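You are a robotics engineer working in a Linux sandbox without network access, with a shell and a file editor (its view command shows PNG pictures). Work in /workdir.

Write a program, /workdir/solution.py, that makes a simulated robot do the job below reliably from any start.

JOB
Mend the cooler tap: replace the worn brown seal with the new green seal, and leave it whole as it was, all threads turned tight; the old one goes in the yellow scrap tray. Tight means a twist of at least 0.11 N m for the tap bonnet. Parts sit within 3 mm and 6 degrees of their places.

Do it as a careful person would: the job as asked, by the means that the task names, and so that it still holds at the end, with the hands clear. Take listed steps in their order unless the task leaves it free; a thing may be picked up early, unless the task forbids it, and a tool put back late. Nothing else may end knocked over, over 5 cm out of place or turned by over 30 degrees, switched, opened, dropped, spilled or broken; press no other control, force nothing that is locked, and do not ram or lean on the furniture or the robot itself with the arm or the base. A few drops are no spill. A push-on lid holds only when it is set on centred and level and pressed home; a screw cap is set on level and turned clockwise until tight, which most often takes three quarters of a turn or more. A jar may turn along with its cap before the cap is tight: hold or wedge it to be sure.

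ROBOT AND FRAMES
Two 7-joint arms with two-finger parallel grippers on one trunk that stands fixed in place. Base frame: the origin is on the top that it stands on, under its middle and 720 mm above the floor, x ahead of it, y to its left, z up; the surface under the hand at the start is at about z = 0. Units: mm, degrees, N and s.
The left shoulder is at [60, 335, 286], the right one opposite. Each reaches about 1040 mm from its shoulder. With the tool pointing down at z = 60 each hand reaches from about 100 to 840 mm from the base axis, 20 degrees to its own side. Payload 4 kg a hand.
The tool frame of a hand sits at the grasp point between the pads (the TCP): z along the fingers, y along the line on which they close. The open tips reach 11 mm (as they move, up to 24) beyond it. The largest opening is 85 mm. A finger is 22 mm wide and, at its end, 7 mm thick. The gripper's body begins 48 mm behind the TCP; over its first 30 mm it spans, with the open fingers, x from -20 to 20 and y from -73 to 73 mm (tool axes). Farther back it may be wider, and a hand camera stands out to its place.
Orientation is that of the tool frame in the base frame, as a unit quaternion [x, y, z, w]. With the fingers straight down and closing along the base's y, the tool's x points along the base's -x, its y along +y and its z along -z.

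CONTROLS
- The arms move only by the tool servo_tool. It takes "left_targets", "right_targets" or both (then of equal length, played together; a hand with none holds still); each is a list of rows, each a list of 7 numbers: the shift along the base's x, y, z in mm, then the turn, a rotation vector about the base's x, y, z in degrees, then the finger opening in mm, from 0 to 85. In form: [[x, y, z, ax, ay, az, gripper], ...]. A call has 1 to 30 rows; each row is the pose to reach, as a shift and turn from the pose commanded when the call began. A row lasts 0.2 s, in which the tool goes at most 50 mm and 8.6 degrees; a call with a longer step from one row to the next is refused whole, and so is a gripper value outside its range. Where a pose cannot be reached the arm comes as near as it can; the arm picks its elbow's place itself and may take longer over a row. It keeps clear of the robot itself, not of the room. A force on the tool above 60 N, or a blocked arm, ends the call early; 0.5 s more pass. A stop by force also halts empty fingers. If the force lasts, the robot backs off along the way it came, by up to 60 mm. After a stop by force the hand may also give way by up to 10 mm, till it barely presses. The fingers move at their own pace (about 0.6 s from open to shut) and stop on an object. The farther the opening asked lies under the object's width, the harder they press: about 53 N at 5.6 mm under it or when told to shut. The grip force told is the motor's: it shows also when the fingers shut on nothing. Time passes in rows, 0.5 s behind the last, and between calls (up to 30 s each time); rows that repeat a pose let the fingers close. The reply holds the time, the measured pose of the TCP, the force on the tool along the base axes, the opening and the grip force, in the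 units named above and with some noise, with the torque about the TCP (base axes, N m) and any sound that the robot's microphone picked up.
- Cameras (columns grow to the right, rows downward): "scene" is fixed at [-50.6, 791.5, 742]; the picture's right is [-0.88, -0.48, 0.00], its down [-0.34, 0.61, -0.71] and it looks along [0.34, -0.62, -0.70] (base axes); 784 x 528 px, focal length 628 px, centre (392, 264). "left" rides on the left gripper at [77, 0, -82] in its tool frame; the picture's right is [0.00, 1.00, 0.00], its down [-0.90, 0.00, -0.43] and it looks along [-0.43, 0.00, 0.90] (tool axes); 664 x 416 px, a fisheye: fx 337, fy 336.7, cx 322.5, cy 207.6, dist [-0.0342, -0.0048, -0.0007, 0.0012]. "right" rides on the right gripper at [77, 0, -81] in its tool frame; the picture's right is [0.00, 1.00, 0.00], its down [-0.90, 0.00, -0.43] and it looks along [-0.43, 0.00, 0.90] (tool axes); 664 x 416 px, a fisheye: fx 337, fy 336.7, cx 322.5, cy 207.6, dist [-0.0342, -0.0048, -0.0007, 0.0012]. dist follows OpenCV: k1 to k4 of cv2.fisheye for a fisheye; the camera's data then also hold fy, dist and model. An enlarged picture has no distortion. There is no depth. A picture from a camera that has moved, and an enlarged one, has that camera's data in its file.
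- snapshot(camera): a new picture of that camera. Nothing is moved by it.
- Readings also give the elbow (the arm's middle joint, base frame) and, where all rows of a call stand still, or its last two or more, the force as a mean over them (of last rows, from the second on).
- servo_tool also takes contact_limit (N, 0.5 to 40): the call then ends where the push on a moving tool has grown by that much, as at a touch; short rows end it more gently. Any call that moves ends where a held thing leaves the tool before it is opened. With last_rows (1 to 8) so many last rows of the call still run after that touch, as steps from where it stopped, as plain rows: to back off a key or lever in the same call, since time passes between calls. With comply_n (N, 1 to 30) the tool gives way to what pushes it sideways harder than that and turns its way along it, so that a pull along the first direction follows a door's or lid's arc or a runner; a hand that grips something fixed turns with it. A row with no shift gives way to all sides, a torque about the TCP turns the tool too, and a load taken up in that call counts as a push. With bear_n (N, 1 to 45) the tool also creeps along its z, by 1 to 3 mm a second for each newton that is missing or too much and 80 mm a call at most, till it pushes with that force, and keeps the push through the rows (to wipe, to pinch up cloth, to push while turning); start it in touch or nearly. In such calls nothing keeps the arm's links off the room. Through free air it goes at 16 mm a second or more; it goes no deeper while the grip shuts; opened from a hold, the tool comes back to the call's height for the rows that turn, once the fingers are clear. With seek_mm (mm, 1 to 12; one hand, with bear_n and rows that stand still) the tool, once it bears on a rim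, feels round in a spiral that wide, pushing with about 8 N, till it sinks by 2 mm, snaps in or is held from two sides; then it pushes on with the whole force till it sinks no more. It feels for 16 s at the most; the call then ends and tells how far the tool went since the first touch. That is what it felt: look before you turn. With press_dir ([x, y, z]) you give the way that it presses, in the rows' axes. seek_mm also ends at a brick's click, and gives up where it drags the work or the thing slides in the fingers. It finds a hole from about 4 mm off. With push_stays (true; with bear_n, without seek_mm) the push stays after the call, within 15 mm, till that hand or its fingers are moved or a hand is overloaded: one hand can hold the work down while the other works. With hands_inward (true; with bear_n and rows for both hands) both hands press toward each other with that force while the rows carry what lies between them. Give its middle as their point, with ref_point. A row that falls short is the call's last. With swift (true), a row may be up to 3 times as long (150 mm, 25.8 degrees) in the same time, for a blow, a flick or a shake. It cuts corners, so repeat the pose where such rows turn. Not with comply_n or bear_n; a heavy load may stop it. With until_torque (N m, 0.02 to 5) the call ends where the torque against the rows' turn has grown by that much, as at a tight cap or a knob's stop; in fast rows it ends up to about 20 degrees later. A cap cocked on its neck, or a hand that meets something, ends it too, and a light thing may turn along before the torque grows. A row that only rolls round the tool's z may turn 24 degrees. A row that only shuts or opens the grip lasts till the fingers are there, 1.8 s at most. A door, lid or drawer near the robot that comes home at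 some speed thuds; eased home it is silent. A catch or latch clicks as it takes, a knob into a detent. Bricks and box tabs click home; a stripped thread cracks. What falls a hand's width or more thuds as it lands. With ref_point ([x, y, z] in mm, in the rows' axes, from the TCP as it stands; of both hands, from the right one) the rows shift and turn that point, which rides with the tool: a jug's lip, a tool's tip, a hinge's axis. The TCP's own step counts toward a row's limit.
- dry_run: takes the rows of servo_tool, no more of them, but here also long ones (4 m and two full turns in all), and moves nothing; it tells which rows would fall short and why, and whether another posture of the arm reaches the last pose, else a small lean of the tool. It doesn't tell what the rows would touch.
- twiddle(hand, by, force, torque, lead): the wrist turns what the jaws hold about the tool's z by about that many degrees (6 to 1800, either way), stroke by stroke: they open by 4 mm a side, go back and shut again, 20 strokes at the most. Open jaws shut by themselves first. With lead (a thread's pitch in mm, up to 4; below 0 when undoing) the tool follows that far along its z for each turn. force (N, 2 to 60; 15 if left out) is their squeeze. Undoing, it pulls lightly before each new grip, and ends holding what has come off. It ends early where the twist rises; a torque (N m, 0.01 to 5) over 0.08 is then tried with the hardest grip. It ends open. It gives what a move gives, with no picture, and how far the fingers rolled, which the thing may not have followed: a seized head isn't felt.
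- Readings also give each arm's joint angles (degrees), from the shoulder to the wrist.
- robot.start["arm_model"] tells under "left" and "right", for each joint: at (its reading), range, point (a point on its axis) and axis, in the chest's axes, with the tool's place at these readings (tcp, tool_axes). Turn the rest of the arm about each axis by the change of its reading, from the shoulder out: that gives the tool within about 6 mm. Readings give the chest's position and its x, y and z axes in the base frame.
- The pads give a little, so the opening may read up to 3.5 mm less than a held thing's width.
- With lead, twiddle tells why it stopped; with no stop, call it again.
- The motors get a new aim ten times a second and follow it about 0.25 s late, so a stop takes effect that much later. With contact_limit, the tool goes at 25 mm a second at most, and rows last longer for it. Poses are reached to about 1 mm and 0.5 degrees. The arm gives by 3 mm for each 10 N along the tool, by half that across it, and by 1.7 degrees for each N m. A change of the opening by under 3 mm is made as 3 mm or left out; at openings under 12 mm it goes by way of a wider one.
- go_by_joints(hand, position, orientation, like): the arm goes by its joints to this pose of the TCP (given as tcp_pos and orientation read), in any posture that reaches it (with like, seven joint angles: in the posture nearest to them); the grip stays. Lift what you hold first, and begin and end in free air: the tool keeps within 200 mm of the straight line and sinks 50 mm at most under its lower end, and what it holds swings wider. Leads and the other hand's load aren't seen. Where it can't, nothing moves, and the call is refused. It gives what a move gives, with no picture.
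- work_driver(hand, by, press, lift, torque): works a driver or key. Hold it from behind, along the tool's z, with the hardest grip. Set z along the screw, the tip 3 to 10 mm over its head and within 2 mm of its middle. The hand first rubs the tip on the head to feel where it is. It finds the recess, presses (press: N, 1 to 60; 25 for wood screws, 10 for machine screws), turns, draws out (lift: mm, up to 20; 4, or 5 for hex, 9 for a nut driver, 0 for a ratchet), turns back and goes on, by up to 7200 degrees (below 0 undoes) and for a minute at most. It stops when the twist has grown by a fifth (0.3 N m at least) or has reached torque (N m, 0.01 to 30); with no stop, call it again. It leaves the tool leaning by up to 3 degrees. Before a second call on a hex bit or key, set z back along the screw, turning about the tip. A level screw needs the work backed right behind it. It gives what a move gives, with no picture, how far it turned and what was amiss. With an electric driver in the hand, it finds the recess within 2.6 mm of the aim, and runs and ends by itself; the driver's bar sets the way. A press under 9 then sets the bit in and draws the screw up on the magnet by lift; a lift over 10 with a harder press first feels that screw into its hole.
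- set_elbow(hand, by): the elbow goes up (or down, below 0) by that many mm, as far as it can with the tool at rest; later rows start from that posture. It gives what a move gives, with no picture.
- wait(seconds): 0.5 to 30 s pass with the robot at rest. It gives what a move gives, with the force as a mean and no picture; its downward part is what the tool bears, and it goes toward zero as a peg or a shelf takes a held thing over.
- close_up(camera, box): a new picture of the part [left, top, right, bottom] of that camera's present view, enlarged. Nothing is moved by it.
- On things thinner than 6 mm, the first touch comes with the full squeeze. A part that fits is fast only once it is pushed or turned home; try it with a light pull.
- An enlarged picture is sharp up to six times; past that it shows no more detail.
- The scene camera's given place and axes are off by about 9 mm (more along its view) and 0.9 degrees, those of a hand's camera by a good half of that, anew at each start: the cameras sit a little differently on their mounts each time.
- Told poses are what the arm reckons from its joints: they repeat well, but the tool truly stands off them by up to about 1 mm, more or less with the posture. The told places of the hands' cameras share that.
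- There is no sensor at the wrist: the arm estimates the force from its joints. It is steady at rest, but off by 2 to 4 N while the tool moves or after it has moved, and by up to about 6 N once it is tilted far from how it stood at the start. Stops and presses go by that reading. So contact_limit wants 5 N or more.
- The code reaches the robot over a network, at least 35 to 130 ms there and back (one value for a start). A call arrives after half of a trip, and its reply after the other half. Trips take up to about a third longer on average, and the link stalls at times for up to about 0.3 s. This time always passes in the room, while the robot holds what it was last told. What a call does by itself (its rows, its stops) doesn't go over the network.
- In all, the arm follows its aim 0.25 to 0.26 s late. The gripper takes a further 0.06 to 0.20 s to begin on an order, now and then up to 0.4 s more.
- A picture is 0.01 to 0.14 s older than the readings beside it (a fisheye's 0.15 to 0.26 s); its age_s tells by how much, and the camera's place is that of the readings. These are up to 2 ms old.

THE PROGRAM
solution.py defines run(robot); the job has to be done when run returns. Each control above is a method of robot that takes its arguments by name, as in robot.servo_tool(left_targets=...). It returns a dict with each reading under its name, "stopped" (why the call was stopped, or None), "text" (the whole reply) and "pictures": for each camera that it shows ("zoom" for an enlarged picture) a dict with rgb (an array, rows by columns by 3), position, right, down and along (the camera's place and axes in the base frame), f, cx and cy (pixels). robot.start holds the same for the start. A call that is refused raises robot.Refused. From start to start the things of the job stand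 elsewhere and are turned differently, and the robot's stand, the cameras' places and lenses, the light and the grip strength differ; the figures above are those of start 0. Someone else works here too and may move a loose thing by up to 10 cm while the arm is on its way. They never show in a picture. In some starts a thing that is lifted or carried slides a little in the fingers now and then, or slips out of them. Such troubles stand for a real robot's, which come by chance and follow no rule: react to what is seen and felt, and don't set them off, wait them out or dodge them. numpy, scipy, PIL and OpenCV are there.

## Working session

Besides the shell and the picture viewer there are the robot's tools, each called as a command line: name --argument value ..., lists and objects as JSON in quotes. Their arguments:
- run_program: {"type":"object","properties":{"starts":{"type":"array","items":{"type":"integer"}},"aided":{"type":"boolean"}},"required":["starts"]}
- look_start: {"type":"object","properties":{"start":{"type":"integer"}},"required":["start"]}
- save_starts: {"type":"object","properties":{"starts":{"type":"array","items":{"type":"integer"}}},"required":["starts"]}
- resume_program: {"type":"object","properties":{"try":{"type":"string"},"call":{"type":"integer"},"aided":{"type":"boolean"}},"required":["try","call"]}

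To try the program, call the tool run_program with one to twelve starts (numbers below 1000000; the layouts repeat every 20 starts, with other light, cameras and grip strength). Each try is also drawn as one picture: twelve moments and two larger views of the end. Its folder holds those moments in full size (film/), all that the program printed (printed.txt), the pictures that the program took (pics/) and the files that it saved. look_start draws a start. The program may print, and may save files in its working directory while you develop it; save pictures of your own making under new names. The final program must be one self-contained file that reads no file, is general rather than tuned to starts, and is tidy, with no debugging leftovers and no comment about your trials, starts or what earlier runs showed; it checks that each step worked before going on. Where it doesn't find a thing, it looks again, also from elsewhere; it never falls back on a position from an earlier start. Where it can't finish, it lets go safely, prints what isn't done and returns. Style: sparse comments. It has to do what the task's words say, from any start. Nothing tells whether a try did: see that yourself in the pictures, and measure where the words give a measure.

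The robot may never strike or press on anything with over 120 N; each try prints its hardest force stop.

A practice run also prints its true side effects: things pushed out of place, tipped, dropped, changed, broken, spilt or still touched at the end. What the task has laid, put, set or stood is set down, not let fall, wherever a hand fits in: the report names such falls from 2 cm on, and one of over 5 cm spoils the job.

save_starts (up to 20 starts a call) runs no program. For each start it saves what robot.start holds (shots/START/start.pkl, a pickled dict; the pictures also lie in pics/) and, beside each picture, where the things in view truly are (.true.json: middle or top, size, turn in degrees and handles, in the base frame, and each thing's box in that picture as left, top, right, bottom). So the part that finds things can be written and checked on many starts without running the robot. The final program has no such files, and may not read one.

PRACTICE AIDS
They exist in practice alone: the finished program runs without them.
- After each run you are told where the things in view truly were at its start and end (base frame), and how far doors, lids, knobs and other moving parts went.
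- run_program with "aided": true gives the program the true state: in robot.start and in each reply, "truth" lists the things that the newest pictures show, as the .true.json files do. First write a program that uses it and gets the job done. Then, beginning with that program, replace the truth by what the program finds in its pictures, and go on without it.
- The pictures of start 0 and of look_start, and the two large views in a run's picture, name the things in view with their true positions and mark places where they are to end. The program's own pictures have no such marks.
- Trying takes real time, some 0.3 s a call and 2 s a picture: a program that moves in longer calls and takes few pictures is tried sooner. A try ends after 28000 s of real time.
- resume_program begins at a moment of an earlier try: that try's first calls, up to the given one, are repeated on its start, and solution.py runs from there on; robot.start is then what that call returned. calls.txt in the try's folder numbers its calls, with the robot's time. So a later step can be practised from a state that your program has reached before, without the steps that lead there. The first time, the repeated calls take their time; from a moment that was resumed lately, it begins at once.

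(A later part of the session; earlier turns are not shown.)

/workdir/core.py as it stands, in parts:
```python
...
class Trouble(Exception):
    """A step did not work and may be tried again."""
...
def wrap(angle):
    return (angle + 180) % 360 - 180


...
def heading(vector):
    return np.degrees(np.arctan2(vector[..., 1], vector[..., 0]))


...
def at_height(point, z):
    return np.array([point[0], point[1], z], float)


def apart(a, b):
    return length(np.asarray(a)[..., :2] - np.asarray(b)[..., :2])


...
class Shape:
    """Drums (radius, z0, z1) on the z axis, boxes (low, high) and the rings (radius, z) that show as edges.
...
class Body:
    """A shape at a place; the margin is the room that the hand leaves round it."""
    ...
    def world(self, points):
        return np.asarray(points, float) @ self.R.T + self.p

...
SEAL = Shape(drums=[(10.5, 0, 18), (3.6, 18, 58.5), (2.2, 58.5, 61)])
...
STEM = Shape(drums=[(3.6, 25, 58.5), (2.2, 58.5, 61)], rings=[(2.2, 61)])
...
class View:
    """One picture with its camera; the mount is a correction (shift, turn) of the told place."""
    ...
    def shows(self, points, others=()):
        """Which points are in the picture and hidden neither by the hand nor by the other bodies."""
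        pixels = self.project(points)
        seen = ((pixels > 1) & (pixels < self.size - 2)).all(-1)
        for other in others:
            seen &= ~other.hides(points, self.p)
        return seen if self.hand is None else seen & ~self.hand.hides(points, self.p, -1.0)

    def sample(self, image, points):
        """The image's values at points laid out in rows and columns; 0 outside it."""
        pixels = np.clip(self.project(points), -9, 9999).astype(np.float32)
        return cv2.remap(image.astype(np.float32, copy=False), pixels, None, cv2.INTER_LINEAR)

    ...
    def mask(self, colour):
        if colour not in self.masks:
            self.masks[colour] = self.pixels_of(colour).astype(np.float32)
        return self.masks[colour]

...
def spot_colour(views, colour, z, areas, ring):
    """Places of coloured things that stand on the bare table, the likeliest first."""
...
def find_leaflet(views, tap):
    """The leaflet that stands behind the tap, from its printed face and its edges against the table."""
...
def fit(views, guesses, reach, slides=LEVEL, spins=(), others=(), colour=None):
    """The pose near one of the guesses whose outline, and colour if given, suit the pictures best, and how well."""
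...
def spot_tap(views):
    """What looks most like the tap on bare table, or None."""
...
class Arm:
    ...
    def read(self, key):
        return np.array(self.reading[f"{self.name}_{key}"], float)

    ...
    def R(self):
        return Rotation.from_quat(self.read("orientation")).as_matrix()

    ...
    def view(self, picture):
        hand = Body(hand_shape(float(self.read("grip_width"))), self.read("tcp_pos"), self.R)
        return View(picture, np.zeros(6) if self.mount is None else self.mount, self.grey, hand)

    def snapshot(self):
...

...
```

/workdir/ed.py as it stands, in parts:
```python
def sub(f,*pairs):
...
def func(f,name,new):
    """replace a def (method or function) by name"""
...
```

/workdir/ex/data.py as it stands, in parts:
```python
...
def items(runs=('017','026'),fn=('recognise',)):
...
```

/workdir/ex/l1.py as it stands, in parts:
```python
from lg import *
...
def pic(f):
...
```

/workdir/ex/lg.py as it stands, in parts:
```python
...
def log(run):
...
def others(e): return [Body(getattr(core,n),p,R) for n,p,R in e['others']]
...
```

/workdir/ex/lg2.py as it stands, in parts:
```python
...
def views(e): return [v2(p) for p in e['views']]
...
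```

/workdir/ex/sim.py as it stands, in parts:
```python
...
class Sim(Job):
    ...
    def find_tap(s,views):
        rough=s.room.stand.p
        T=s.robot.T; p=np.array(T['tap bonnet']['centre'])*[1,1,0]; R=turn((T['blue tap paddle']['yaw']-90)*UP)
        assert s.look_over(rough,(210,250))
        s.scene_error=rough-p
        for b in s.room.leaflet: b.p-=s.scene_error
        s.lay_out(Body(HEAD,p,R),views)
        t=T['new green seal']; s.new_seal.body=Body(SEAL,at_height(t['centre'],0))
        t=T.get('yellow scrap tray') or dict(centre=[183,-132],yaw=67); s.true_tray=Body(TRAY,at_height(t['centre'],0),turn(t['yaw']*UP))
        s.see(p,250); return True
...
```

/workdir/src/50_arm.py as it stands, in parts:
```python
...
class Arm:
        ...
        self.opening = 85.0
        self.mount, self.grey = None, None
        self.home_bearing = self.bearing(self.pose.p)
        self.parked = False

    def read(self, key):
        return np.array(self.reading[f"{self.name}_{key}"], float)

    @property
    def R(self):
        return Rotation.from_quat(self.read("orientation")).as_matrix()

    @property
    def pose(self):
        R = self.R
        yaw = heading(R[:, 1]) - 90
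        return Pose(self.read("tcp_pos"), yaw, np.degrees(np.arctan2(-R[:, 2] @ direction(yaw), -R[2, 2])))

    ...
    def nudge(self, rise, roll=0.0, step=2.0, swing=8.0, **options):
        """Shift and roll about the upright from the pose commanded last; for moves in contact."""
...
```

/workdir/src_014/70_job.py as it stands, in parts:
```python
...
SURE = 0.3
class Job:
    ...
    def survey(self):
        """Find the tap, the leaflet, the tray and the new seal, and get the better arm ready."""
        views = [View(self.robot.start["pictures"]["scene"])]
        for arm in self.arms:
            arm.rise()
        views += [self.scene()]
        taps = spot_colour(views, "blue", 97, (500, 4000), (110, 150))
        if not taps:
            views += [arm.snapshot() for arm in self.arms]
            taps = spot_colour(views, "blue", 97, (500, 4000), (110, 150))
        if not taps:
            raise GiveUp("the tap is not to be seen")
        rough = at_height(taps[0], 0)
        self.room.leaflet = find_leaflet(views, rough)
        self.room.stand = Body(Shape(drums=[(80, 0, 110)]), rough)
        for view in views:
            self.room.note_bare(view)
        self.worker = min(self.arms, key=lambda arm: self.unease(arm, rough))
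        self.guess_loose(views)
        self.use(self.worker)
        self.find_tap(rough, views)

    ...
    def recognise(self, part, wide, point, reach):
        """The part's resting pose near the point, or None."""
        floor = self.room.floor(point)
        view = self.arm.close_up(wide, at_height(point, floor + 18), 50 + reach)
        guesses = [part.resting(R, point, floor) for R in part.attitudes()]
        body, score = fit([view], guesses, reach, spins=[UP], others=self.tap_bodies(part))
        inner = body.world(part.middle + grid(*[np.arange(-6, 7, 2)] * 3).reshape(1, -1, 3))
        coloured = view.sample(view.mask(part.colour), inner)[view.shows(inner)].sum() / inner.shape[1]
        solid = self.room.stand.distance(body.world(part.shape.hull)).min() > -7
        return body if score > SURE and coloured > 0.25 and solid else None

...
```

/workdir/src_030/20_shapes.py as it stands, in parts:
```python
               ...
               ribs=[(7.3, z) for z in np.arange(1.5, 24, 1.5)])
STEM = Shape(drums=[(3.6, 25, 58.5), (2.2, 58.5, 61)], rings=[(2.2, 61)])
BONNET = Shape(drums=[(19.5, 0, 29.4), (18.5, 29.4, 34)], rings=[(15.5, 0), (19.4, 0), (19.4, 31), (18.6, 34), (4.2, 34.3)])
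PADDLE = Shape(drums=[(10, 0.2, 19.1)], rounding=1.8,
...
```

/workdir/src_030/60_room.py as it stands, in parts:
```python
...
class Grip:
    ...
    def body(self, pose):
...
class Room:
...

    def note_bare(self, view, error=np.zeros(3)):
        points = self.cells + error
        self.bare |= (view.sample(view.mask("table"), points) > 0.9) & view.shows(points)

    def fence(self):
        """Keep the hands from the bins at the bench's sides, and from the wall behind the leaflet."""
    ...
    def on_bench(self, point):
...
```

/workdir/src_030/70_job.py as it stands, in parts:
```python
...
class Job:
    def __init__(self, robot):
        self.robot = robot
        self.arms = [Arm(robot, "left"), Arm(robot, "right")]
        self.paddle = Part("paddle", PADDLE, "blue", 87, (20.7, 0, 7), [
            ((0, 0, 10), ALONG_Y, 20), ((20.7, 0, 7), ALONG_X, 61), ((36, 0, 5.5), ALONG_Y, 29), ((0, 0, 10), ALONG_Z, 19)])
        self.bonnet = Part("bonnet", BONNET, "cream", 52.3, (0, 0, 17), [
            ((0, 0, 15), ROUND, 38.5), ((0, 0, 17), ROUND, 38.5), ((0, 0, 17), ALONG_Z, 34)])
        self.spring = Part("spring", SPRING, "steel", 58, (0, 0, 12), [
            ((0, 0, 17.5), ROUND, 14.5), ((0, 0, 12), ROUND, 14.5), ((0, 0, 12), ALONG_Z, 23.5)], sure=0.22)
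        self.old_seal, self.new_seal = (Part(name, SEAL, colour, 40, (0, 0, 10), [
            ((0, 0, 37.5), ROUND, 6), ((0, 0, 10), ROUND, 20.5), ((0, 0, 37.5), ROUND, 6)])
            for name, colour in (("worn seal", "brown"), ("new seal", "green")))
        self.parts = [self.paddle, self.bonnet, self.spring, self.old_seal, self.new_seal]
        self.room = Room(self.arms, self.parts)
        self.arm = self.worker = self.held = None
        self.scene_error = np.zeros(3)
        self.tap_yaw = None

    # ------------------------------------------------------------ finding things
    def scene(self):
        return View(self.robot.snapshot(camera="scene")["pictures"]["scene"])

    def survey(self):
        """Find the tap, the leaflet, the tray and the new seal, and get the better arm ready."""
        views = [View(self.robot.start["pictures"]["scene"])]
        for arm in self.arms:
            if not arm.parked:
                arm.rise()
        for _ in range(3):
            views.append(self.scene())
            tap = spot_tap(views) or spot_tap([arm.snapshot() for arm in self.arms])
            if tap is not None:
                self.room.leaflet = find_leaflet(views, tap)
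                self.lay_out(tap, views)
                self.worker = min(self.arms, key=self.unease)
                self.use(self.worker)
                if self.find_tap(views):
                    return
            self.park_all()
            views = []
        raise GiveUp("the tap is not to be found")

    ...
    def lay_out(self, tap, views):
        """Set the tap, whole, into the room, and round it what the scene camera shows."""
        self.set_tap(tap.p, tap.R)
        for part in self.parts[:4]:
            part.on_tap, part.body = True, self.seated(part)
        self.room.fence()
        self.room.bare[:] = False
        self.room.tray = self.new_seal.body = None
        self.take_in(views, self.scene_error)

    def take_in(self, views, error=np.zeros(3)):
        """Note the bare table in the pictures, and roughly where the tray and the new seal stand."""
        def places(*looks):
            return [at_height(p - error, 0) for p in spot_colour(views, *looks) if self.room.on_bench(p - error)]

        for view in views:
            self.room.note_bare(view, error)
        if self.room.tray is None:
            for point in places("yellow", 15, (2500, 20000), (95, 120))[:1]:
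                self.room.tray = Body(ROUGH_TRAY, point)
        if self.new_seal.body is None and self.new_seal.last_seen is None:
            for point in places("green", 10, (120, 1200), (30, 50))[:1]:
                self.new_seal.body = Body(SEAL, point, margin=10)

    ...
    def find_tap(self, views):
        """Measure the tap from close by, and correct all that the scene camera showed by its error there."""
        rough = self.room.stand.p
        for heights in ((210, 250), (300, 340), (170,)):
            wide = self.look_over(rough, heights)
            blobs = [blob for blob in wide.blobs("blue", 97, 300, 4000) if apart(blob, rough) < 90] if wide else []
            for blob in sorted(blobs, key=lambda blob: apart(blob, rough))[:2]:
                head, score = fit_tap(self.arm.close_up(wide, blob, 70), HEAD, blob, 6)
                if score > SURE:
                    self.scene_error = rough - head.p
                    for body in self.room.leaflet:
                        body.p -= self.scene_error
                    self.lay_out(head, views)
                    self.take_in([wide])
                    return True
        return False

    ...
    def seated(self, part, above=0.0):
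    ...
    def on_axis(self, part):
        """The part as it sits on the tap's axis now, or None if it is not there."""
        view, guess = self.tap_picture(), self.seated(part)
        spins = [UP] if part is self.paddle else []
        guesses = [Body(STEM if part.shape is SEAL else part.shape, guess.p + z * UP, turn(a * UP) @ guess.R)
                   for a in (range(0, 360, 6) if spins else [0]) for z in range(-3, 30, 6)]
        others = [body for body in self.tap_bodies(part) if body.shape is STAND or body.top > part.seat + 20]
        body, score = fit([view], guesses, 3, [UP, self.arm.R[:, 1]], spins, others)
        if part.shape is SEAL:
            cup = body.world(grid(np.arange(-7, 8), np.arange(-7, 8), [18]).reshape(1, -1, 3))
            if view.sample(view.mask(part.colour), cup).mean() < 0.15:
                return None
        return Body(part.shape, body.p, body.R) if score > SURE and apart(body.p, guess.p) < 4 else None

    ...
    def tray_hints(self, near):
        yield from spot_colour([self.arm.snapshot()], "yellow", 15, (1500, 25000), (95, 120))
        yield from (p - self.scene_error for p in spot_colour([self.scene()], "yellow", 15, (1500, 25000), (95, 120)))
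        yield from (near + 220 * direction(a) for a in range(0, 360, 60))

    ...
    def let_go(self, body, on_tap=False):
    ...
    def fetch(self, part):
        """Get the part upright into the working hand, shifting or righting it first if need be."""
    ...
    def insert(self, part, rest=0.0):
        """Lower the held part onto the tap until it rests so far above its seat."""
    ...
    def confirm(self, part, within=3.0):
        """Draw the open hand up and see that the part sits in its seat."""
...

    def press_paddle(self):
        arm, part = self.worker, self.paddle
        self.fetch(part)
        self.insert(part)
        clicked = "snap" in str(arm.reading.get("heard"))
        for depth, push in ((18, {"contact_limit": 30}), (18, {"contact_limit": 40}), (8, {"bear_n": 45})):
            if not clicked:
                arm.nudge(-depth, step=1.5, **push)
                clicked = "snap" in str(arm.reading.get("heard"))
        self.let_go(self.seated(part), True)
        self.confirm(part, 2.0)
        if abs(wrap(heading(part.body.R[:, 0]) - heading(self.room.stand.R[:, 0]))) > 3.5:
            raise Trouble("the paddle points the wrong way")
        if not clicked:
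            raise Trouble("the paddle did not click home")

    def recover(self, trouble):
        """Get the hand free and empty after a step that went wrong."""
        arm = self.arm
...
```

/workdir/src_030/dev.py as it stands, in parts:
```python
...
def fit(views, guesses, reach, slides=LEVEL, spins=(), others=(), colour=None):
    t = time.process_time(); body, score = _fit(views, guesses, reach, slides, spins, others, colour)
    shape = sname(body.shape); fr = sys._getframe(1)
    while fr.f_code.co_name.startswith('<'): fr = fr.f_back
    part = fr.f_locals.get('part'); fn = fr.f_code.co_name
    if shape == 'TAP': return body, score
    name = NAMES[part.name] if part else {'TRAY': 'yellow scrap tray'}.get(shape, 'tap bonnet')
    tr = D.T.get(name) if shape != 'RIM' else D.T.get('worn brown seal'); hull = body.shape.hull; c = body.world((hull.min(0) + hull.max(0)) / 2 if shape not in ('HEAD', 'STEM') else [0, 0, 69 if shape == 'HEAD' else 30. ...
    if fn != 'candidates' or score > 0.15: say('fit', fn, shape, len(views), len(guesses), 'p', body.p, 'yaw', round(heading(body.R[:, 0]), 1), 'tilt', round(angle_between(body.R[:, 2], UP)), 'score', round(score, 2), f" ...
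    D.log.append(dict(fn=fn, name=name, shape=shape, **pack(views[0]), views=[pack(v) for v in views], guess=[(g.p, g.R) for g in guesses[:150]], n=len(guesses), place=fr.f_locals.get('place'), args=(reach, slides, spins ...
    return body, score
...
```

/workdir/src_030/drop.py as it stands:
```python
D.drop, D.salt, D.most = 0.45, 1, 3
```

```bash
cd /workdir; cat > ex/l3.py <<'E'
from l1 import *
for run in sys.argv[1:]:
  for d in sorted(glob.glob(f'/workdir/runs/{run}*')):
    F=sorted(glob.glob(d+'/pics/*.png')); S=[View(pic(f)) for f in F if 'scene' in f][:2]; H0=[View(pic(f)) for f in F[:2]]
    k=[i for i,f in enumerate(F) if 'zoom' in f][0]; H=[View(pic(f)) for f in F[4:k] if 'scene' not in f]
    tap=spot_tap(S); out=[]
    for V in(S,H0,S+H0,H[-1:],H,S+H0+H[-1:]):
        L=find_leaflet(V,tap); out.append((np.r_[L[0].world([-28/.895,0,148.5])[:2],heading(L[1].R[:,1])].round().astype(int).tolist()) if L else None)
    print(d[-7:],*out,flush=True)
E
cd ex; python3 l3.py 030
```

```text
start40 [455, 400, -83] [431, 404, -85] [434, 386, -85] [436, 401, -83] [291, -139, -147] [435, 387, -85]
start42 [390, 205, 16] [401, 233, 16] [391, 208, 16] [398, 222, 16] [398, 225, 17] [390, 224, 16]
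start50 [546, -122, -73] [511, -137, -73] [545, -121, -73] [509, -129, -72] [507, -126, -73] [543, -122, -73]
start52 [442, 144, 11] [452, 172, 11] [442, 143, 11] [453, 167, 9] [455, 163, 10] [443, 142, 11]
start53 [458, 236, -18] [466, 232, -17] [458, 236, -18] [462, 238, -19] [463, 237, -18] [459, 235, -18]
start54 [541, 164, -150] [495, 280, -107] [495, 279, -107] None [501, 286, -108] [495, 279, -107]
start58 [440, 213, 16] [418, 213, 14] [439, 213, 17] [419, 195, 16] [421, 199, 15] [439, 208, 18]
start59 [601, 265, -93] [593, 262, -93] [601, 267, -93] None [599, 252, -93] [601, 267, -93]
start60 [452, 404, -84] [436, 409, -84] [446, 400, -84] [428, 398, -83] [435, 384, -80] [446, 400, -84]
start61 [547, -72, -90] [532, -81, -89] [535, -78, -88] [98, -215, -146] [532, -87, -89] [534, -78, -89]
start62 [416, 218, 16] [396, 227, 16] [414, 218, 16] [292, 195, 15] [405, 227, 16] [411, 229, 16]
start63 [428, 210, -15] [421, 211, -15] [427, 210, -15] [444, 206, -15] [441, 206, -14] [427, 210, -15]
```

```bash
cd /workdir; cat > /tmp/e1.py <<'E'
from ed import *
sub('70_job.py',
'''        self.scene_error = np.zeros(3)
        self.tap_yaw = None
''','''        self.first_views = [arm.view(robot.start["pictures"][arm.name]) for arm in self.arms]
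        self.scene_error = np.zeros(3)
        self.tap_yaw = None
''',
'''        return View(self.robot.snapshot(camera="scene")["pictures"]["scene"])
''','''        view = View(self.robot.snapshot(camera="scene")["pictures"]["scene"])
        view.p = view.p - self.scene_error
        return view
''',
'''                self.room.leaflet = find_leaflet(views, tap)
''','',
'''        self.room.fence()
        self.room.bare[:] = False
        self.room.tray = self.new_seal.body = None
        self.take_in(views, self.scene_error)
''','''        self.room.leaflet = find_leaflet(views + self.first_views, tap)
        self.room.fence()
        self.room.bare[:] = False
        self.room.tray = self.new_seal.body = None
        self.take_in(views)
''',
'def take_in(self, views, error=np.zeros(3)):','def take_in(self, views):',
'[at_height(p - error, 0) for p in spot_colour(views, *looks) if self.room.on_bench(p - error)]','[at_height(p, 0) for p in spot_colour(views, *looks) if self.room.on_bench(p)]',
'self.room.note_bare(view, error)','self.room.note_bare(view)',
'''                    for body in self.room.leaflet:
                        body.p -= self.scene_error
''','''                    for view in views:
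                        view.p = view.p - self.scene_error
''',
'''        yield from spot_colour([self.arm.snapshot()], "yellow", 15, (1500, 25000), (95, 120))
        yield from (p - self.scene_error for p in spot_colour([self.scene()], "yellow", 15, (1500, 25000), (95, 120)))
''','''        for look in (self.arm.snapshot, self.scene):
            yield from spot_colour([look()], "yellow", 15, (1500, 25000), (95, 120))
''')
func('60_room.py','note_bare','''
    def note_bare(self, view):
        self.bare |= (view.sample(view.mask("table"), self.cells) > 0.9) & view.shows(self.cells)
''')
E
PYTHONPATH=. python3 /tmp/e1.py; python3 - <<'E'
s=open('/workdir/ex/sim.py').read()
s=s.replace("for b in s.room.leaflet: b.p-=s.scene_error","for v in views: v.p=v.p-s.scene_error")
open('/workdir/ex/sim.py','w').write(s)
E
python3 build.py; cd ex; python3 lg2.py 030_start54:28,30,34; cd ..; grep -E "fit (inspect|track|on_axis)|trying|pick|search" runs/030_start52/printed.txt | sed -n '/#228/,$p' | head -5;  sed -n '/#228/,/#290/p' runs/030_start52/printed.txt | grep -v judge | cut -c1-220 | head -40
```

```text
[  372 #228] servo_tool {} right [351.2, -62.5, 150.0] F [1.1, 0.0, 1.1] Tz -0.07 w 28.9 [ 45  23   3 110  -1  47   4] PROVOKED: the held thing left the tool  
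a part slipped out of the fingers; trying again
[  380 #236] fit on_axis STEM 1 6 p [350.8 -62.2  31.2] yaw -90.0 tilt 0 score 0.56 err [ 0.8 -0.2 -9.3] -59.0 0 cpu 0.2 log 29
[  380 #236] search -> None right [350.8 -63.5 150.1] 3 0  | new green seal [350.0, -62.0, 71.0] tilt 0 yaw -59.0
the fingers missed the new seal; trying again
[  393 #247] fit on_axis STEM 1 6 p [350.7 -62.2  31. ] yaw -90.0 tilt 0 score 0.55 err [ 0.7 -0.2 -9.5] -59.0 0 cpu 0.2 log 30
[  393 #247] search -> None right [350.7 -62.2 150.2] 2 0  | new green seal [350.0, -62.0, 71.0] tilt 0 yaw -59.0
the fingers missed the new seal; trying again
[  405 #256] fit on_axis STEM 1 6 p [350.7 -62.2  31.7] yaw -90.0 tilt 0 score 0.56 err [ 0.7 -0.2 -8.8] -59.0 0 cpu 0.2 log 31
[  405 #256] search -> None right [350.7 -61.9 149.5] 2 0  | new green seal [350.0, -62.0, 71.0] tilt 0 yaw -59.0
the fingers missed the new seal; trying again
[  422 #269] fit on_axis STEM 1 6 p [351.1 -62.5  39.5] yaw -90.0 tilt 0 score 0.56 err [ 1.1  0.5 -1. ] -59.0 0 cpu 0.2 log 32
[  422 #269] search -> None right [351.5 -62.  149.5] 2 0  | new green seal [350.0, -63.0, 71.0] tilt 0 yaw -59.0
[  434 #278] SLID new green seal [ 0.2  0.6 22.8  0. ] [-0.4  0.2 25.7  0. ] at [350.2, -62.5, 149.7]
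[  443 #284] servo_tool {'contact_limit': 7} right [200.2, -100.1, 56.0] F [-0.4, 0.0, 1.9] Tz 0.08 w 5.5 [ 56  25  -2 138   4  16  -2] stopped in row 9 (right hand): TOUCH  
[  446 #286] set_down -> True right [ 199.1 -101.1  150.5] 1 0  | new green seal [200.0, -100.0, 31.0] tilt 0 yaw -42.0
[  449 #291] fit track SEAL 1 4 p [201.1 -99.4   0. ] yaw 0.6 tilt 0 score 0.58 err [ 1.1  0.6 -0.5] -42.0 0 cpu 0.7 log 33
[  449 #291] fit track SEAL 1 73 p [201.1 -99.4   0. ] yaw 0.6 tilt 0 score 0.58 err [ 1.1  0.6 -0.5] -42.0 0 cpu 1.0 log 34
[  455 #295] fit track SEAL 1 4 p [201.5 -99.6   0. ] yaw 0.6 tilt 0 score 0.55 err [ 1.5  0.4 -0.5] -42.0 0 cpu 0.7 log 35
[  455 #295] fit track SEAL 1 73 p [201.5 -99.6   0. ] yaw 0.6 tilt 0 score 0.55 err [ 1.5  0.4 -0.5] -42.0 0 cpu 1.0 log 36
[  467 #301] pick -> True right [ 201.2 -100.3  150.7] 1 0  | new green seal [201.0, -101.0, 128.0] tilt 0 yaw -42.0
[  479 #308] servo_tool {'contact_limit': 7} right [351.2, -62.4, 93.6] F [-1.0, 1.7, 2.4] Tz -0.02 w 5.5 [ 44  29   2 113  -2  38   4] stopped in row 16 (right hand): TOUCH  
[  479 #308] insert -> [351.2 -62.1  93.6] right [351.2 -62.4  93.6] 2 0  | new green seal [350.0, -63.0, 71.0] tilt 0 yaw -57.0
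[  486 #316] fit on_axis STEM 1 6 p [350.8 -62.2  31.7] yaw -90.0 tilt 0 score 0.54 err [ 0.8  0.8 -8.8] -57.0 0 cpu 0.2 log 37
done: put the new seal in
[  489 #321] fit track SPRING 1 4 p [ 360.6 -278.9    0. ] yaw -1.2 tilt 0 score 0.54 err [0.6 0.1 0. ] -28.0 0 cpu 0.6 log 38
[  489 #321] fit track SPRING 1 19 p [ 360.6 -278.9    0. ] yaw -1.2 tilt 0 score 0.54 err [0.6 0.1 0. ] -28.0 0 cpu 0.7 log 39
[  496 #325] fit track SPRING 1 4 p [ 360.6 -278.9    0. ] yaw -4.4 tilt 0 score 0.59 err [0.6 0.1 0. ] -28.0 0 cpu 0.6 log 40
[  496 #325] fit track SPRING 1 19 p [ 360.6 -278.9    0. ] yaw -4.4 tilt 0 score 0.59 err [0.6 0.1 0. ] -28.0 0 cpu 0.6 log 41
[  506 #329] pick -> True right [ 360.4 -279.   149.7] 5 0  | tap spring [360.0, -279.0, 128.0] tilt 0 yaw -28.0
[  520 #337] servo_tool {'contact_limit': 7} right [349.7, -62.2, 91.8] F [-0.1, 0.0, 1.8] Tz -0.03 w 15.2 [ 44  29   2 114  -2  36   4] stopped in row 23 (right hand): TOUCH  
[  520 #337] insert -> [350.1 -62.3  91.9] right [349.7 -62.2  91.8] 3 0  | tap spring [350.0, -62.0, 70.0] tilt 0 yaw 2.0
[  525 #344] fit on_axis SPRING 1 6 p [350.6 -62.   58.6] yaw -90.0 tilt 0 score 0.52 err [0.6 0.  0.6] 2.0 0 cpu 0.1 log 42
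done: put the spring in
[  529 #349] fit track BONNET 1 4 p [ 459.5 -220.1    0. ] yaw -151.5 tilt 0 score 0.61 err [ 0.5 -0.1 -0. ] 62.0 0 cpu 0.5 log 43
[  529 #349] fit track BONNET 1 38 p [ 459.5 -220.1    0. ] yaw 6.2 tilt 0 score 0.61 err [ 0.5 -0.1  0. ] 62.0 0 cpu 0.7 log 44
[  536 #353] fit track BONNET 1 4 p [ 459.2 -220.3    0. ] yaw -160.9 tilt 0 score 0.58 err [ 0.2 -0.3 -0. ] 62.0 0 cpu 0.5 log 45
[  536 #353] fit track BONNET 1 38 p [ 459.2 -220.2    0. ] yaw 0.2 tilt 0 score 0.58 err [ 0.2 -0.2  0. ] 62.0 0 cpu 0.6 log 46
[  547 #359] pick -> True right [ 459.  -220.2  149.8] -1 0  | tap bonnet [458.0, -221.0, 137.0] tilt 0 yaw 62.0
[  562 #368] servo_tool {'contact_limit': 7} right [350.7, -61.2, 90.9] F [0.3, 0.4, 2.5] Tz 0.03 w 38.0 [ 44  29   2 114  -1  36   4] stopped in row 21 (right hand): TOUCH  
```

View /workdir/m0.png

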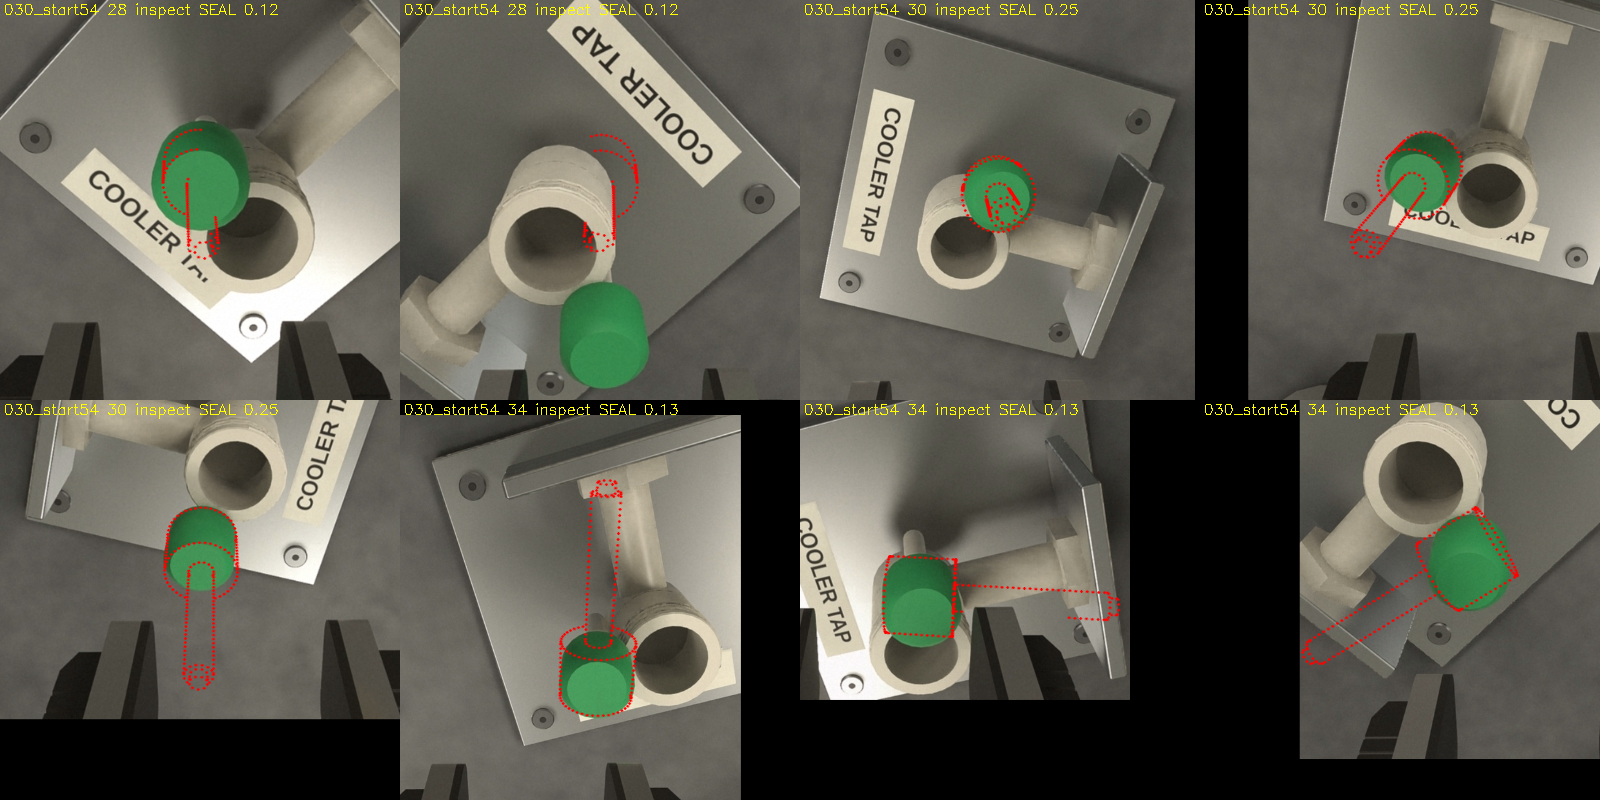

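```bash
cd /workdir; cat > ex/a1.py <<'E'
from lg2 import *
M={'old':STEM,'seal':SEAL,'base':Shape(drums=[(3.6,18,58.5),(2.2,58.5,61)],rings=[(2.2,61),(3.6,18)]),
 'base+cup':Shape(drums=[(3.6,18,58.5),(2.2,58.5,61)],rings=[(2.2,61),(3.6,18),(10.3,18)])}
def one(d):
    run=d.split('/')[-1]; out=[]
    try: L=log(run)
    except Exception: return out
    for i,e in enumerate(L):
        if e['fn']=='on_axis' and e['shape']=='STEM' and 'views' in e:
            V=views(e); O=others(e); t=e['truth']; r=[]
            for k,sh in M.items():
                b,s=fit(V,[Body(sh,*g) for g in e['guess']],*e['args'],O); r+= [round(s,2),round(b.p[2],1)]
            out.append(f"{run} {i} true z {t['centre'][2]-30.5} tilt {t['tilt']} off {apart(t['centre'],e['guess'][0][0]):.0f} "+' | '.join(f'{a} {b}' for a,b in zip(r[::2],r[1::2])))
    return out
from multiprocessing import Pool
for o in Pool(2).imap(one,sorted(glob.glob('/workdir/runs/02[89]*')+glob.glob('/workdir/runs/03*'))):
    for l in o: print(l)
E
cd ex; python3 a1.py
```

```text
028_start34 38 true z 40.5 tilt 0 off 1 0.56 40.0 | 0.52 40.0 | 0.59 40.1 | 0.59 40.1
028_start41 67 true z 40.5 tilt 0 off 1 0.51 40.1 | 0.49 40.3 | 0.56 40.3 | 0.56 40.4
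028_start42 100 true z 40.5 tilt 0 off 1 0.55 40.2 | 0.5 40.2 | 0.57 40.5 | 0.58 40.5
028_start43 16 true z -20.5 tilt 90 off 62 0.04 42.3 | 0.18 45.6 | 0.04 42.3 | 0.13 44.7
028_start43 35 true z 40.5 tilt 0 off 0 0.53 33.8 | 0.48 40.5 | 0.55 40.9 | 0.58 41.1
028_start44 66 true z 40.5 tilt 0 off 1 0.53 40.6 | 0.5 40.6 | 0.57 40.6 | 0.57 40.6
028_start45 29 true z 40.5 tilt 0 off 1 0.54 30.2 | 0.49 39.9 | 0.56 40.0 | 0.57 40.1
028_start46 98 true z 40.5 tilt 0 off 1 0.52 33.0 | 0.51 40.2 | 0.57 40.5 | 0.58 40.5
028_start47 19 true z -20.5 tilt 90 off 155 0.08 29.7 | 0.21 45.3 | 0.09 30.7 | 0.13 45.1
028_start47 64 true z 40.5 tilt 0 off 1 0.56 31.2 | 0.49 39.6 | 0.57 39.9 | 0.58 39.9
028_start48 44 true z 40.5 tilt 0 off 1 0.53 29.5 | 0.52 39.9 | 0.57 40.1 | 0.59 40.2
028_start49 284 true z 40.5 tilt 0 off 1 0.56 39.0 | 0.49 38.9 | 0.6 38.9 | 0.58 39.0
028_start50 48 true z 40.5 tilt 0 off 0 0.57 39.4 | 0.51 39.4 | 0.6 39.6 | 0.6 39.8
029_start40 28 true z 55.5 tilt 20 off 10 0.12 30.9 | 0.17 42.1 | 0.13 42.8 | 0.15 46.2
029_start46 162 true z 40.5 tilt 0 off 0 0.54 30.9 | 0.49 40.3 | 0.58 40.3 | 0.57 40.4
029_start49 40 true z 40.5 tilt 0 off 1 0.55 31.0 | 0.49 39.0 | 0.58 39.1 | 0.59 39.1
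029_start50 25 true z 48.5 tilt 63 off 18 0.14 67.3 | 0.18 47.5 | 0.12 33.0 | 0.14 46.3
029_start51 52 true z 40.5 tilt 0 off 0 0.55 32.0 | 0.48 40.1 | 0.57 40.2 | 0.57 40.5
029_start52 65 true z 40.5 tilt 0 off 1 0.56 32.0 | 0.48 39.4 | 0.57 39.6 | 0.57 39.7
029_start52 70 true z 40.5 tilt 0 off 2 0.53 39.6 | 0.48 39.5 | 0.57 39.9 | 0.56 39.9
029_start53 32 true z 40.5 tilt 0 off 1 0.58 39.1 | 0.5 38.9 | 0.6 39.3 | 0.58 39.6
029_start54 24 true z 42.5 tilt 5 off 3 0.23 34.4 | 0.26 42.1 | 0.22 41.6 | 0.27 41.6
029_start55 17 true z -20.5 tilt 90 off 83 0.02 41.3 | 0.14 45.0 | 0.08 36.5 | 0.11 45.1
029_start55 35 true z 40.5 tilt 0 off 1 0.53 39.6 | 0.52 39.6 | 0.57 40.0 | 0.58 40.1
029_start56 35 true z -20.5 tilt 90 off 89 0.02 67.8 | 0.17 45.1 | 0.05 30.7 | 0.11 46.3
029_start56 49 true z 40.5 tilt 0 off 1 0.54 32.2 | 0.49 40.0 | 0.57 40.2 | 0.57 40.4
029_start56 54 true z 40.5 tilt 0 off 1 0.54 38.5 | 0.49 38.5 | 0.58 38.5 | 0.56 38.6
029_start57 48 true z 40.5 tilt 0 off 1 0.6 39.5 | 0.52 39.4 | 0.62 39.5 | 0.59 39.6
030_start40 30 true z -20.5 tilt 90 off 53 0.03 39.7 | 0.18 44.1 | 0.08 39.3 | 0.07 42.6
030_start40 61 true z 40.5 tilt 0 off 0 0.54 30.6 | 0.46 40.4 | 0.52 40.7 | 0.54 40.8
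030_start42 67 true z 40.5 tilt 0 off 1 0.53 33.5 | 0.49 40.1 | 0.55 40.4 | 0.57 40.5
030_start50 29 true z 40.5 tilt 0 off 1 0.59 38.9 | 0.52 38.5 | 0.61 38.9 | 0.59 38.9
030_start50 34 true z 40.5 tilt 0 off 0 0.57 40.5 | 0.52 40.2 | 0.6 40.6 | 0.61 40.9
030_start52 29 true z 40.5 tilt 0 off 1 0.56 31.2 | 0.48 39.0 | 0.57 39.2 | 0.56 39.6
030_start52 30 true z 40.5 tilt 0 off 1 0.55 30.0 | 0.48 39.4 | 0.57 39.5 | 0.55 39.6
030_start52 31 true z 40.5 tilt 0 off 1 0.55 31.7 | 0.48 39.5 | 0.57 39.5 | 0.56 39.7
030_start52 32 true z 40.5 tilt 0 off 1 0.55 39.5 | 0.49 39.4 | 0.58 39.5 | 0.57 39.5
030_start52 37 true z 40.5 tilt 0 off 1 0.54 31.7 | 0.48 39.5 | 0.56 39.9 | 0.56 39.9
030_start53 54 true z 40.5 tilt 0 off 1 0.58 38.9 | 0.49 38.9 | 0.6 39.0 | 0.58 39.4
030_start54 25 true z 20.5 tilt 174 off 22 0.04 40.0 | 0.12 45.6 | 0.09 30.2 | 0.08 45.8
030_start58 59 true z 40.5 tilt 0 off 1 0.53 39.4 | 0.49 39.4 | 0.57 39.6 | 0.57 39.7
030_start59 36 true z -20.5 tilt 90 off 69 0.04 37.9 | 0.12 46.3 | 0.1 37.7 | 0.07 47.1
030_start59 66 true z 40.5 tilt 0 off 0 0.55 40.0 | 0.5 39.7 | 0.59 40.0 | 0.6 40.0
030_start60 69 true z 40.5 tilt 0 off 1 0.55 40.4 | 0.53 40.1 | 0.59 40.4 | 0.59 40.4
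030_start61 22 true z 40.5 tilt 0 off 1 0.53 40.0 | 0.5 40.1 | 0.57 40.1 | 0.56 40.4
030_start62 58 true z 0.5 tilt 0 off 100 0.54 40.9 | 0.49 40.6 | 0.57 40.9 | 0.58 40.9
030_start63 13 true z 40.5 tilt 0 off 1 0.57 40.1 | 0.51 39.5 | 0.6 40.1 | 0.6 40.1
```

```bash
cd /workdir; cat > /tmp/e1.py <<'E'
from ed import *
sub('20_shapes.py','STEM = Shape(drums=[(3.6, 25, 58.5), (2.2, 58.5, 61)], rings=[(2.2, 61)])\n','')
sub('70_job.py','Body(STEM if part.shape is SEAL else part.shape, guess.p','Body(part.shape, guess.p',
 'return Body(part.shape, body.p, body.R) if score > SURE','return body if score > SURE')
sub('dev.py',"if shape not in ('HEAD', 'STEM') else [0, 0, 69 if shape == 'HEAD' else 30.5])","if shape != 'HEAD' else [0, 0, 69])", "if fn != 'candidates' or","if fn != 'judge' or")
E
PYTHONPATH=. python3 /tmp/e1.py; python3 build.py; sed -n '/#41[5-9]/,/#450/p' runs/030_start50/printed.txt | grep -v judge | cut -c1-220 | head -20; grep -h "fit on_axis PADDLE" runs/0{28,29,30}*/printed.txt | cut -c1-150; grep -h "fit measure_axis HEAD" runs/0{28,29,30}*/printed.txt | awk '{print}' | sed -E 's/.*yaw (-?[0-9.]+) .*\] (-?[0-9.]+) .*/\1 \2/' | awk '{d=($1-$2+90+540)%360-180; printf "%.1f ", d}'
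```

```text
[  690 #415] pick -> True left [263.4 130.2 150.7] 81 0  | blue tap paddle [247.0, 118.0, 134.0] tilt 0 yaw -54.0
[  700 #420] servo_tool {'contact_limit': 7} left [287.6, -200.4, 114.1] F [1.0, 0.0, 0.6] Tz -0.12 w 20.0 [ 66  46  -1  73   1  61 -66] stopped in row 12 (left hand): TOUCH  
[  700 #420] insert -> [ 287.9 -200.3  113.4] left [ 287.6 -200.4  114.1] 66 0  | blue tap paddle [267.0, -201.0, 98.0] tilt 2 yaw -87.0
[  706 #422] SLID blue tap paddle [-20.5   0.3  16.7   0. ] [-20.8   1.2  13.4   0. ] at [287.8, -200.2, 110.4]
[  706 #422] servo_tool {'contact_limit': 40} left [287.8, -200.2, 110.4] F [-6.7, 18.0, 50.4] Tz -0.27 w 20.0 [ 66  46  -1  74   1  60 -66]  snap 
[  707 #423] servo_tool {} left [287.8, -200.2, 110.3] F [2.2, -0.8, -1.2] Tz 0.05 w 42.9 [ 66  46  -1  74   1  60 -66]  pop 
[  715 #432] fit on_axis PADDLE 1 360 p [ 288.  -200.    89.4] yaw -176.0 tilt 0 score 0.54 err [0.3 0.6 1.9] -86.0 6 cpu 1.0 log 49
the paddle is not in its seat; trying again
[  731 #443] SLID blue tap paddle [-20.    0.5  18.6   5. ] [-23.  -44.1 139.2 165. ] at [292.9, -114.3, 150.1]
[  731 #443] servo_tool {} left [292.9, -114.3, 150.1] F [0.3, 1.1, -2.0] Tz -0.01 w 0.0 [ 59  35  -5  88   3  57 -52] stopped in row 5 (left hand): the held thing left the tool  
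a part slipped out of the fingers; trying again
[   82 #58] fit on_axis PADDLE 1 360 p [239.5 306.2  74.3] yaw -22.2 tilt 0 score 0.12 err [147.7  50.3  73.8] 82.0 0 cpu 1.0 log 2
[  846 #546] fit on_axis PADDLE 1 360 p [239.3 299.1  87.1] yaw -178.0 tilt 0 score 0.65 err [ 1.6 -0.6 -0.3] -88.0 0 cpu 1.1 log 70
[  966 #582] fit on_axis PADDLE 1 360 p [188.1   0.4  87.1] yaw -179.0 tilt 0 score 0.65 err [ 0.4  0.1 -0.3] -89.0 0 cpu 1.0 log 87
[  734 #464] fit on_axis PADDLE 1 360 p [350.  -62.4  87. ] yaw -88.4 tilt 0 score 0.66 err [ 0.6 -0.2 -0.5] 1.0 0 cpu 0.9 log 50
[  732 #456] fit on_axis PADDLE 1 360 p [237.4 299.   86.8] yaw 175.4 tilt 0 score 0.65 err [-0.2 -1.3 -0.7] -95.0 0 cpu 1.1 log 81
[  800 #504] fit on_axis PADDLE 1 360 p [237.5 298.8  86.9] yaw 178.8 tilt 0 score 0.65 err [-0.3 -0.7 -0.6] -91.0 0 cpu 1.0 log 86
[  727 #459] fit on_axis PADDLE 1 360 p [288.7 299.2  87.1] yaw 179.6 tilt 0 score 0.66 err [ 0.9 -0.7 -0.3] -90.0 0 cpu 1.2 log 74
[ 1204 #910] fit on_axis PADDLE 1 360 p [ 237.8 -350.1   86.6] yaw 178.6 tilt 0 score 0.65 err [ 0.   0.4 -0.8] -92.0 0 cpu 1.1 log 79
[  730 #462] fit on_axis PADDLE 1 360 p [288.5 299.9  87.4] yaw -179.2 tilt 0 score 0.65 err [ 0.8 -0.3 -0.1] -89.0 0 cpu 1.2 log 88
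[   84 #56] fit on_axis PADDLE 1 360 p [188.1  -6.6  77.5] yaw 180.0 tilt 0 score 0.23 err [83.4 10.4 77. ] 177.0 0 cpu 1.0 log 2
[ 1377 #855] fit on_axis PADDLE 1 360 p [288.7 299.8  86.8] yaw 179.2 tilt 0 score 0.67 err [ 1.   0.1 -0.7] -91.0 0 cpu 1.0 log 177
[  843 #505] fit on_axis PADDLE 1 360 p [189.7   7.   71. ] yaw -38.4 tilt 0 score 0.11 err [111.   67.1  72.5] -42.0 169 cpu 1.3 log 101
[ 1125 #686] fit on_axis PADDLE 1 360 p [188.8  -0.9  86.4] yaw 175.4 tilt 0 score 0.66 err [ 1.2 -1.2 -1.1] -95.0 0 cpu 1.0 log 130
[ 1200 #737] fit on_axis PADDLE 1 360 p [188.8  -1.   86.5] yaw 175.6 tilt 0 score 0.67 err [ 1.2 -1.4 -1. ] -95.0 0 cpu 1.0 log 135
[ 1274 #789] fit on_axis PADDLE 1 360 p [188.9  -1.1  86.9] yaw 179.4 tilt 0 score 0.65 err [ 1.1 -0.9 -0.6] -91.0 0 cpu 0.9 log 140
[  685 #450] fit on_axis PADDLE 1 360 p [350.5 -61.1  86.9] yaw -89.8 tilt 0 score 0.66 err [ 0.6  1.1 -0.6] 0.0 0 cpu 1.1 log 67
[  866 #558] fit on_axis PADDLE 1 360 p [289.2 299.8  87.4] yaw -179.6 tilt 0 score 0.62 err [ 1.5 -0.3 -0.1] -90.0 0 cpu 1.2 log 64
[  752 #467] fit on_axis PADDLE 1 360 p [349.9 -62.   87. ] yaw -96.0 tilt 0 score 0.67 err [-0.3  0.3 -0.4] -6.0 0 cpu 1.1 log 69
[  822 #513] fit on_axis PADDLE 1 360 p [349.9 -62.   86.8] yaw -90.4 tilt 0 score 0.67 err [-0.2  0.3 -0.7] 0.0 0 cpu 1.1 log 74
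[  715 #441] fit on_axis PADDLE 1 360 p [188.5  -0.9  87.2] yaw 178.0 tilt 0 score 0.64 err [ 0.8 -1.2 -0.2] -92.0 0 cpu 1.1 log 63
[  914 #582] fit on_axis PADDLE 1 360 p [238.3 299.   87.6] yaw -179.2 tilt 0 score 0.64 err [ 0.5 -1.2  0.2] -89.0 0 cpu 1.1 log 76
[  553 #363] fit on_axis PADDLE 1 360 p [350.1 -62.2  86.8] yaw -89.8 tilt 0 score 0.63 err [ 0.1  0.  -0.7] 0.0 0 cpu 1.1 log 82
[  715 #432] fit on_axis PADDLE 1 360 p [ 288.  -200.    89.4] yaw -176.0 tilt 0 score 0.54 err [0.3 0.6 1.9] -86.0 6 cpu 1.0 log 49
[ 1111 #675] fit on_axis PADDLE 1 360 p [ 287.9 -200.3   87.1] yaw 179.6 tilt 0 score 0.66 err [ 0.2 -0.1 -0.3] -90.0 0 cpu 1.0 log 87
[  869 #544] fit on_axis PADDLE 1 360 p [351.4 -61.4  87.1] yaw -89.8 tilt 0 score 0.66 err [ 1.4  0.8 -0.3] 0.0 0 cpu 1.2 log 70
[  733 #461] fit on_axis PADDLE 1 360 p [350.4 -62.4  86.8] yaw -92.4 tilt 0 score 0.64 err [ 0.6 -0.1 -0.7] -2.0 0 cpu 1.0 log 124
[   83 #57] fit on_axis PADDLE 1 360 p [343.2 -61.   73.5] yaw 20.6 tilt 0 score 0.11 err [-9.4 35.3 70. ] -41.0 169 cpu 1.1 log 2
[  935 #612] fit on_axis PADDLE 1 360 p [351.  -62.1  87.1] yaw -86.4 tilt 0 score 0.66 err [ 1.3  0.2 -0.3] 4.0 0 cpu 1.1 log 125
[ 1003 #660] fit on_axis PADDLE 1 360 p [351.  -62.1  87.2] yaw -92.6 tilt 0 score 0.65 err [ 1.1  0.2 -0.2] -2.0 0 cpu 1.1 log 130
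[ 1004 #600] fit on_axis PADDLE 1 360 p [287.3 300.1  87.1] yaw -178.4 tilt 0 score 0.67 err [-0.5  0.5 -0.3] -89.0 0 cpu 1.0 log 81
[  945 #600] fit on_axis PADDLE 1 360 p [238.5 299.4  87.2] yaw 179.6 tilt 0 score 0.65 err [ 0.8 -0.4 -0.2] -91.0 0 cpu 1.1 log 84
[  574 #367] fit on_axis PADDLE 1 360 p [186.8  -1.   80.7] yaw 63.2 tilt 0 score 0.08 err [118.1  41.5  80.3] -1.0 0 cpu 1.0 log 37
[  720 #457] fit on_axis PADDLE 1 360 p [187.2  -0.7  86.8] yaw 178.8 tilt 0 score 0.67 err [-0.6 -1.3 -0.7] -92.0 0 cpu 0.9 log 54
[ 1161 #734] fit on_axis PADDLE 1 360 p [349.3 -61.8  86.9] yaw -88.4 tilt 0 score 0.66 err [-1.1  0.5 -0.6] 2.0 0 cpu 1.1 log 226
[  611 #370] fit on_axis PADDLE 1 360 p [350.5 -61.1  87.4] yaw -91.8 tilt 0 score 0.66 err [ 0.9  1.2 -0.1] -2.0 0 cpu 1.1 log 33
0.6 0.2 0.4 0.4 0.6 0.4 0.2 0.2 -0.4 0.4 0.4 -0.6 0.6 0.2 0.4 0.2 -0.6 0.2 0.0 -0.4 0.6 0.2 0.0 -0.4 0.6 0.4 -0.6 0.0 -0.4 0.6 -0.8 0.6 0.6 0.2 -0.4 -0.2 
```

```bash
cd /workdir; cat > /tmp/e1.py <<'E'
from ed import *
func('70_job.py','press_paddle','''
    def press_paddle(self):
        arm, part = self.worker, self.paddle
        self.fetch(part)
        self.insert(part)
        home = arm.heard("snap")
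        for depth, push in ((18, {"contact_limit": 30}), (18, {"contact_limit": 40}), (8, {"bear_n": 45})):
            if not home:
                arm.nudge(-depth, step=1.5, **push)
                home = arm.heard("snap")
        self.let_go(self.seated(part), True)
        home = home and not arm.heard("pop")
        self.confirm(part, 2.0)
        if abs(wrap(heading(part.body.R[:, 0]) - heading(self.room.stand.R[:, 0]))) > 4:
            raise Trouble("the paddle points the wrong way")
        if not home:
            raise Trouble("the paddle did not click home")
''')
sub('50_arm.py','''    @property
    def R(self):''','''    def heard(self, sound):
        return sound in str(self.reading.get("heard"))

    @property
    def R(self):''')
E
PYTHONPATH=. python3 /tmp/e1.py; grep -hE " (pop|snap)" runs/0{28,29,30}*/printed.txt | sed -E 's/.*servo_tool (\{[^}]*\}).* w ([0-9]+)\.[0-9].*\](.*)/\1 \2 \3/' | sed -E 's/row [0-9]+//; s/(left|right) hand//' | sort | uniq -c; echo "D.drop, D.salt, D.most = 0.45, 2, 3" > src/drop.py; python3 build.py dev drop; cd ex; timeout 500 python3 sim.py | cut -c1-60; rm -rf ../src_031; cp -r ../src ../src_031
```

```text
      1 {'contact_limit': 30} 19   snap 
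      6 {'contact_limit': 30} 19  stopped in  (): TOUCH snap 
      2 {'contact_limit': 30} 20   snap 
      7 {'contact_limit': 30} 20  stopped in  (): TOUCH snap 
      2 {'contact_limit': 40} 19   snap 
     11 {'contact_limit': 40} 20   snap 
      1 {} 0  stopped in  (): the held thing left the tool pop 
     12 {} 19   pop 
     28 {} 20   pop 
      1 {} 20   snap 
      1 {} 42   pop 
0 right ok 15s 18 [([140, 158], 0), ([420, 20], 0), ([380, -
1 right ok 16s 18 [([300, 140], 0), ([280, 260], 0), ([340, 
2 right ok 16s 16 [([360, -200], 0), ([480, -180], 0), ([200
3 right ok 15s 16 [([360, -200], 0), ([480, -180], 0), ([200
4 right ok 16s 18 [([140, 158], 0), ([420, 20], 0), ([380, -
5 right ok 17s 18 [([160, 158], 0), ([460, 40], 0), ([160, 2
6 right ok 18s 18 [([160, 158], 0), ([160, 20], 0), ([420, -
7 left ok 16s 18 [([240, -200], 0), ([260, -140], 0), ([140,
8 right ok 17s 18 [([160, 138], 0), ([460, 0], 0), ([160, 20
9 left ok 18s 18 [([300, 140], 0), ([340, 240], 0), ([340, -
10 left ok 13s 16 [([240, -338], 0), ([260, 100], 0), ([300,
11 right ok 16s 16 [([360, -200], 0), ([480, -180], 0), ([60
12 right ok 16s 16 [([480, -180], 0), ([360, -280], 0), ([20
13 right ok 16s 16 [([360, -200], 0), ([480, -180], 0), ([20
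14 right ok 15s 18 [([140, 158], 0), ([140, -20], 0), ([360,
15 right ok 13s 16 [([140, 98], 0), ([180, 0], 0), ([280, -4
16 right ok 15s 16 [([480, -180], 0), ([200, -60], 0), ([220
17 left ok 17s 18 [([300, 140], 0), ([360, 240], 0), ([480, 
18 right ok 15s 16 [([360, -200], 0), ([480, -180], 0), ([60
19 right ok 16s 18 [([160, 158], 0), ([180, 20], 0), ([420, 
```

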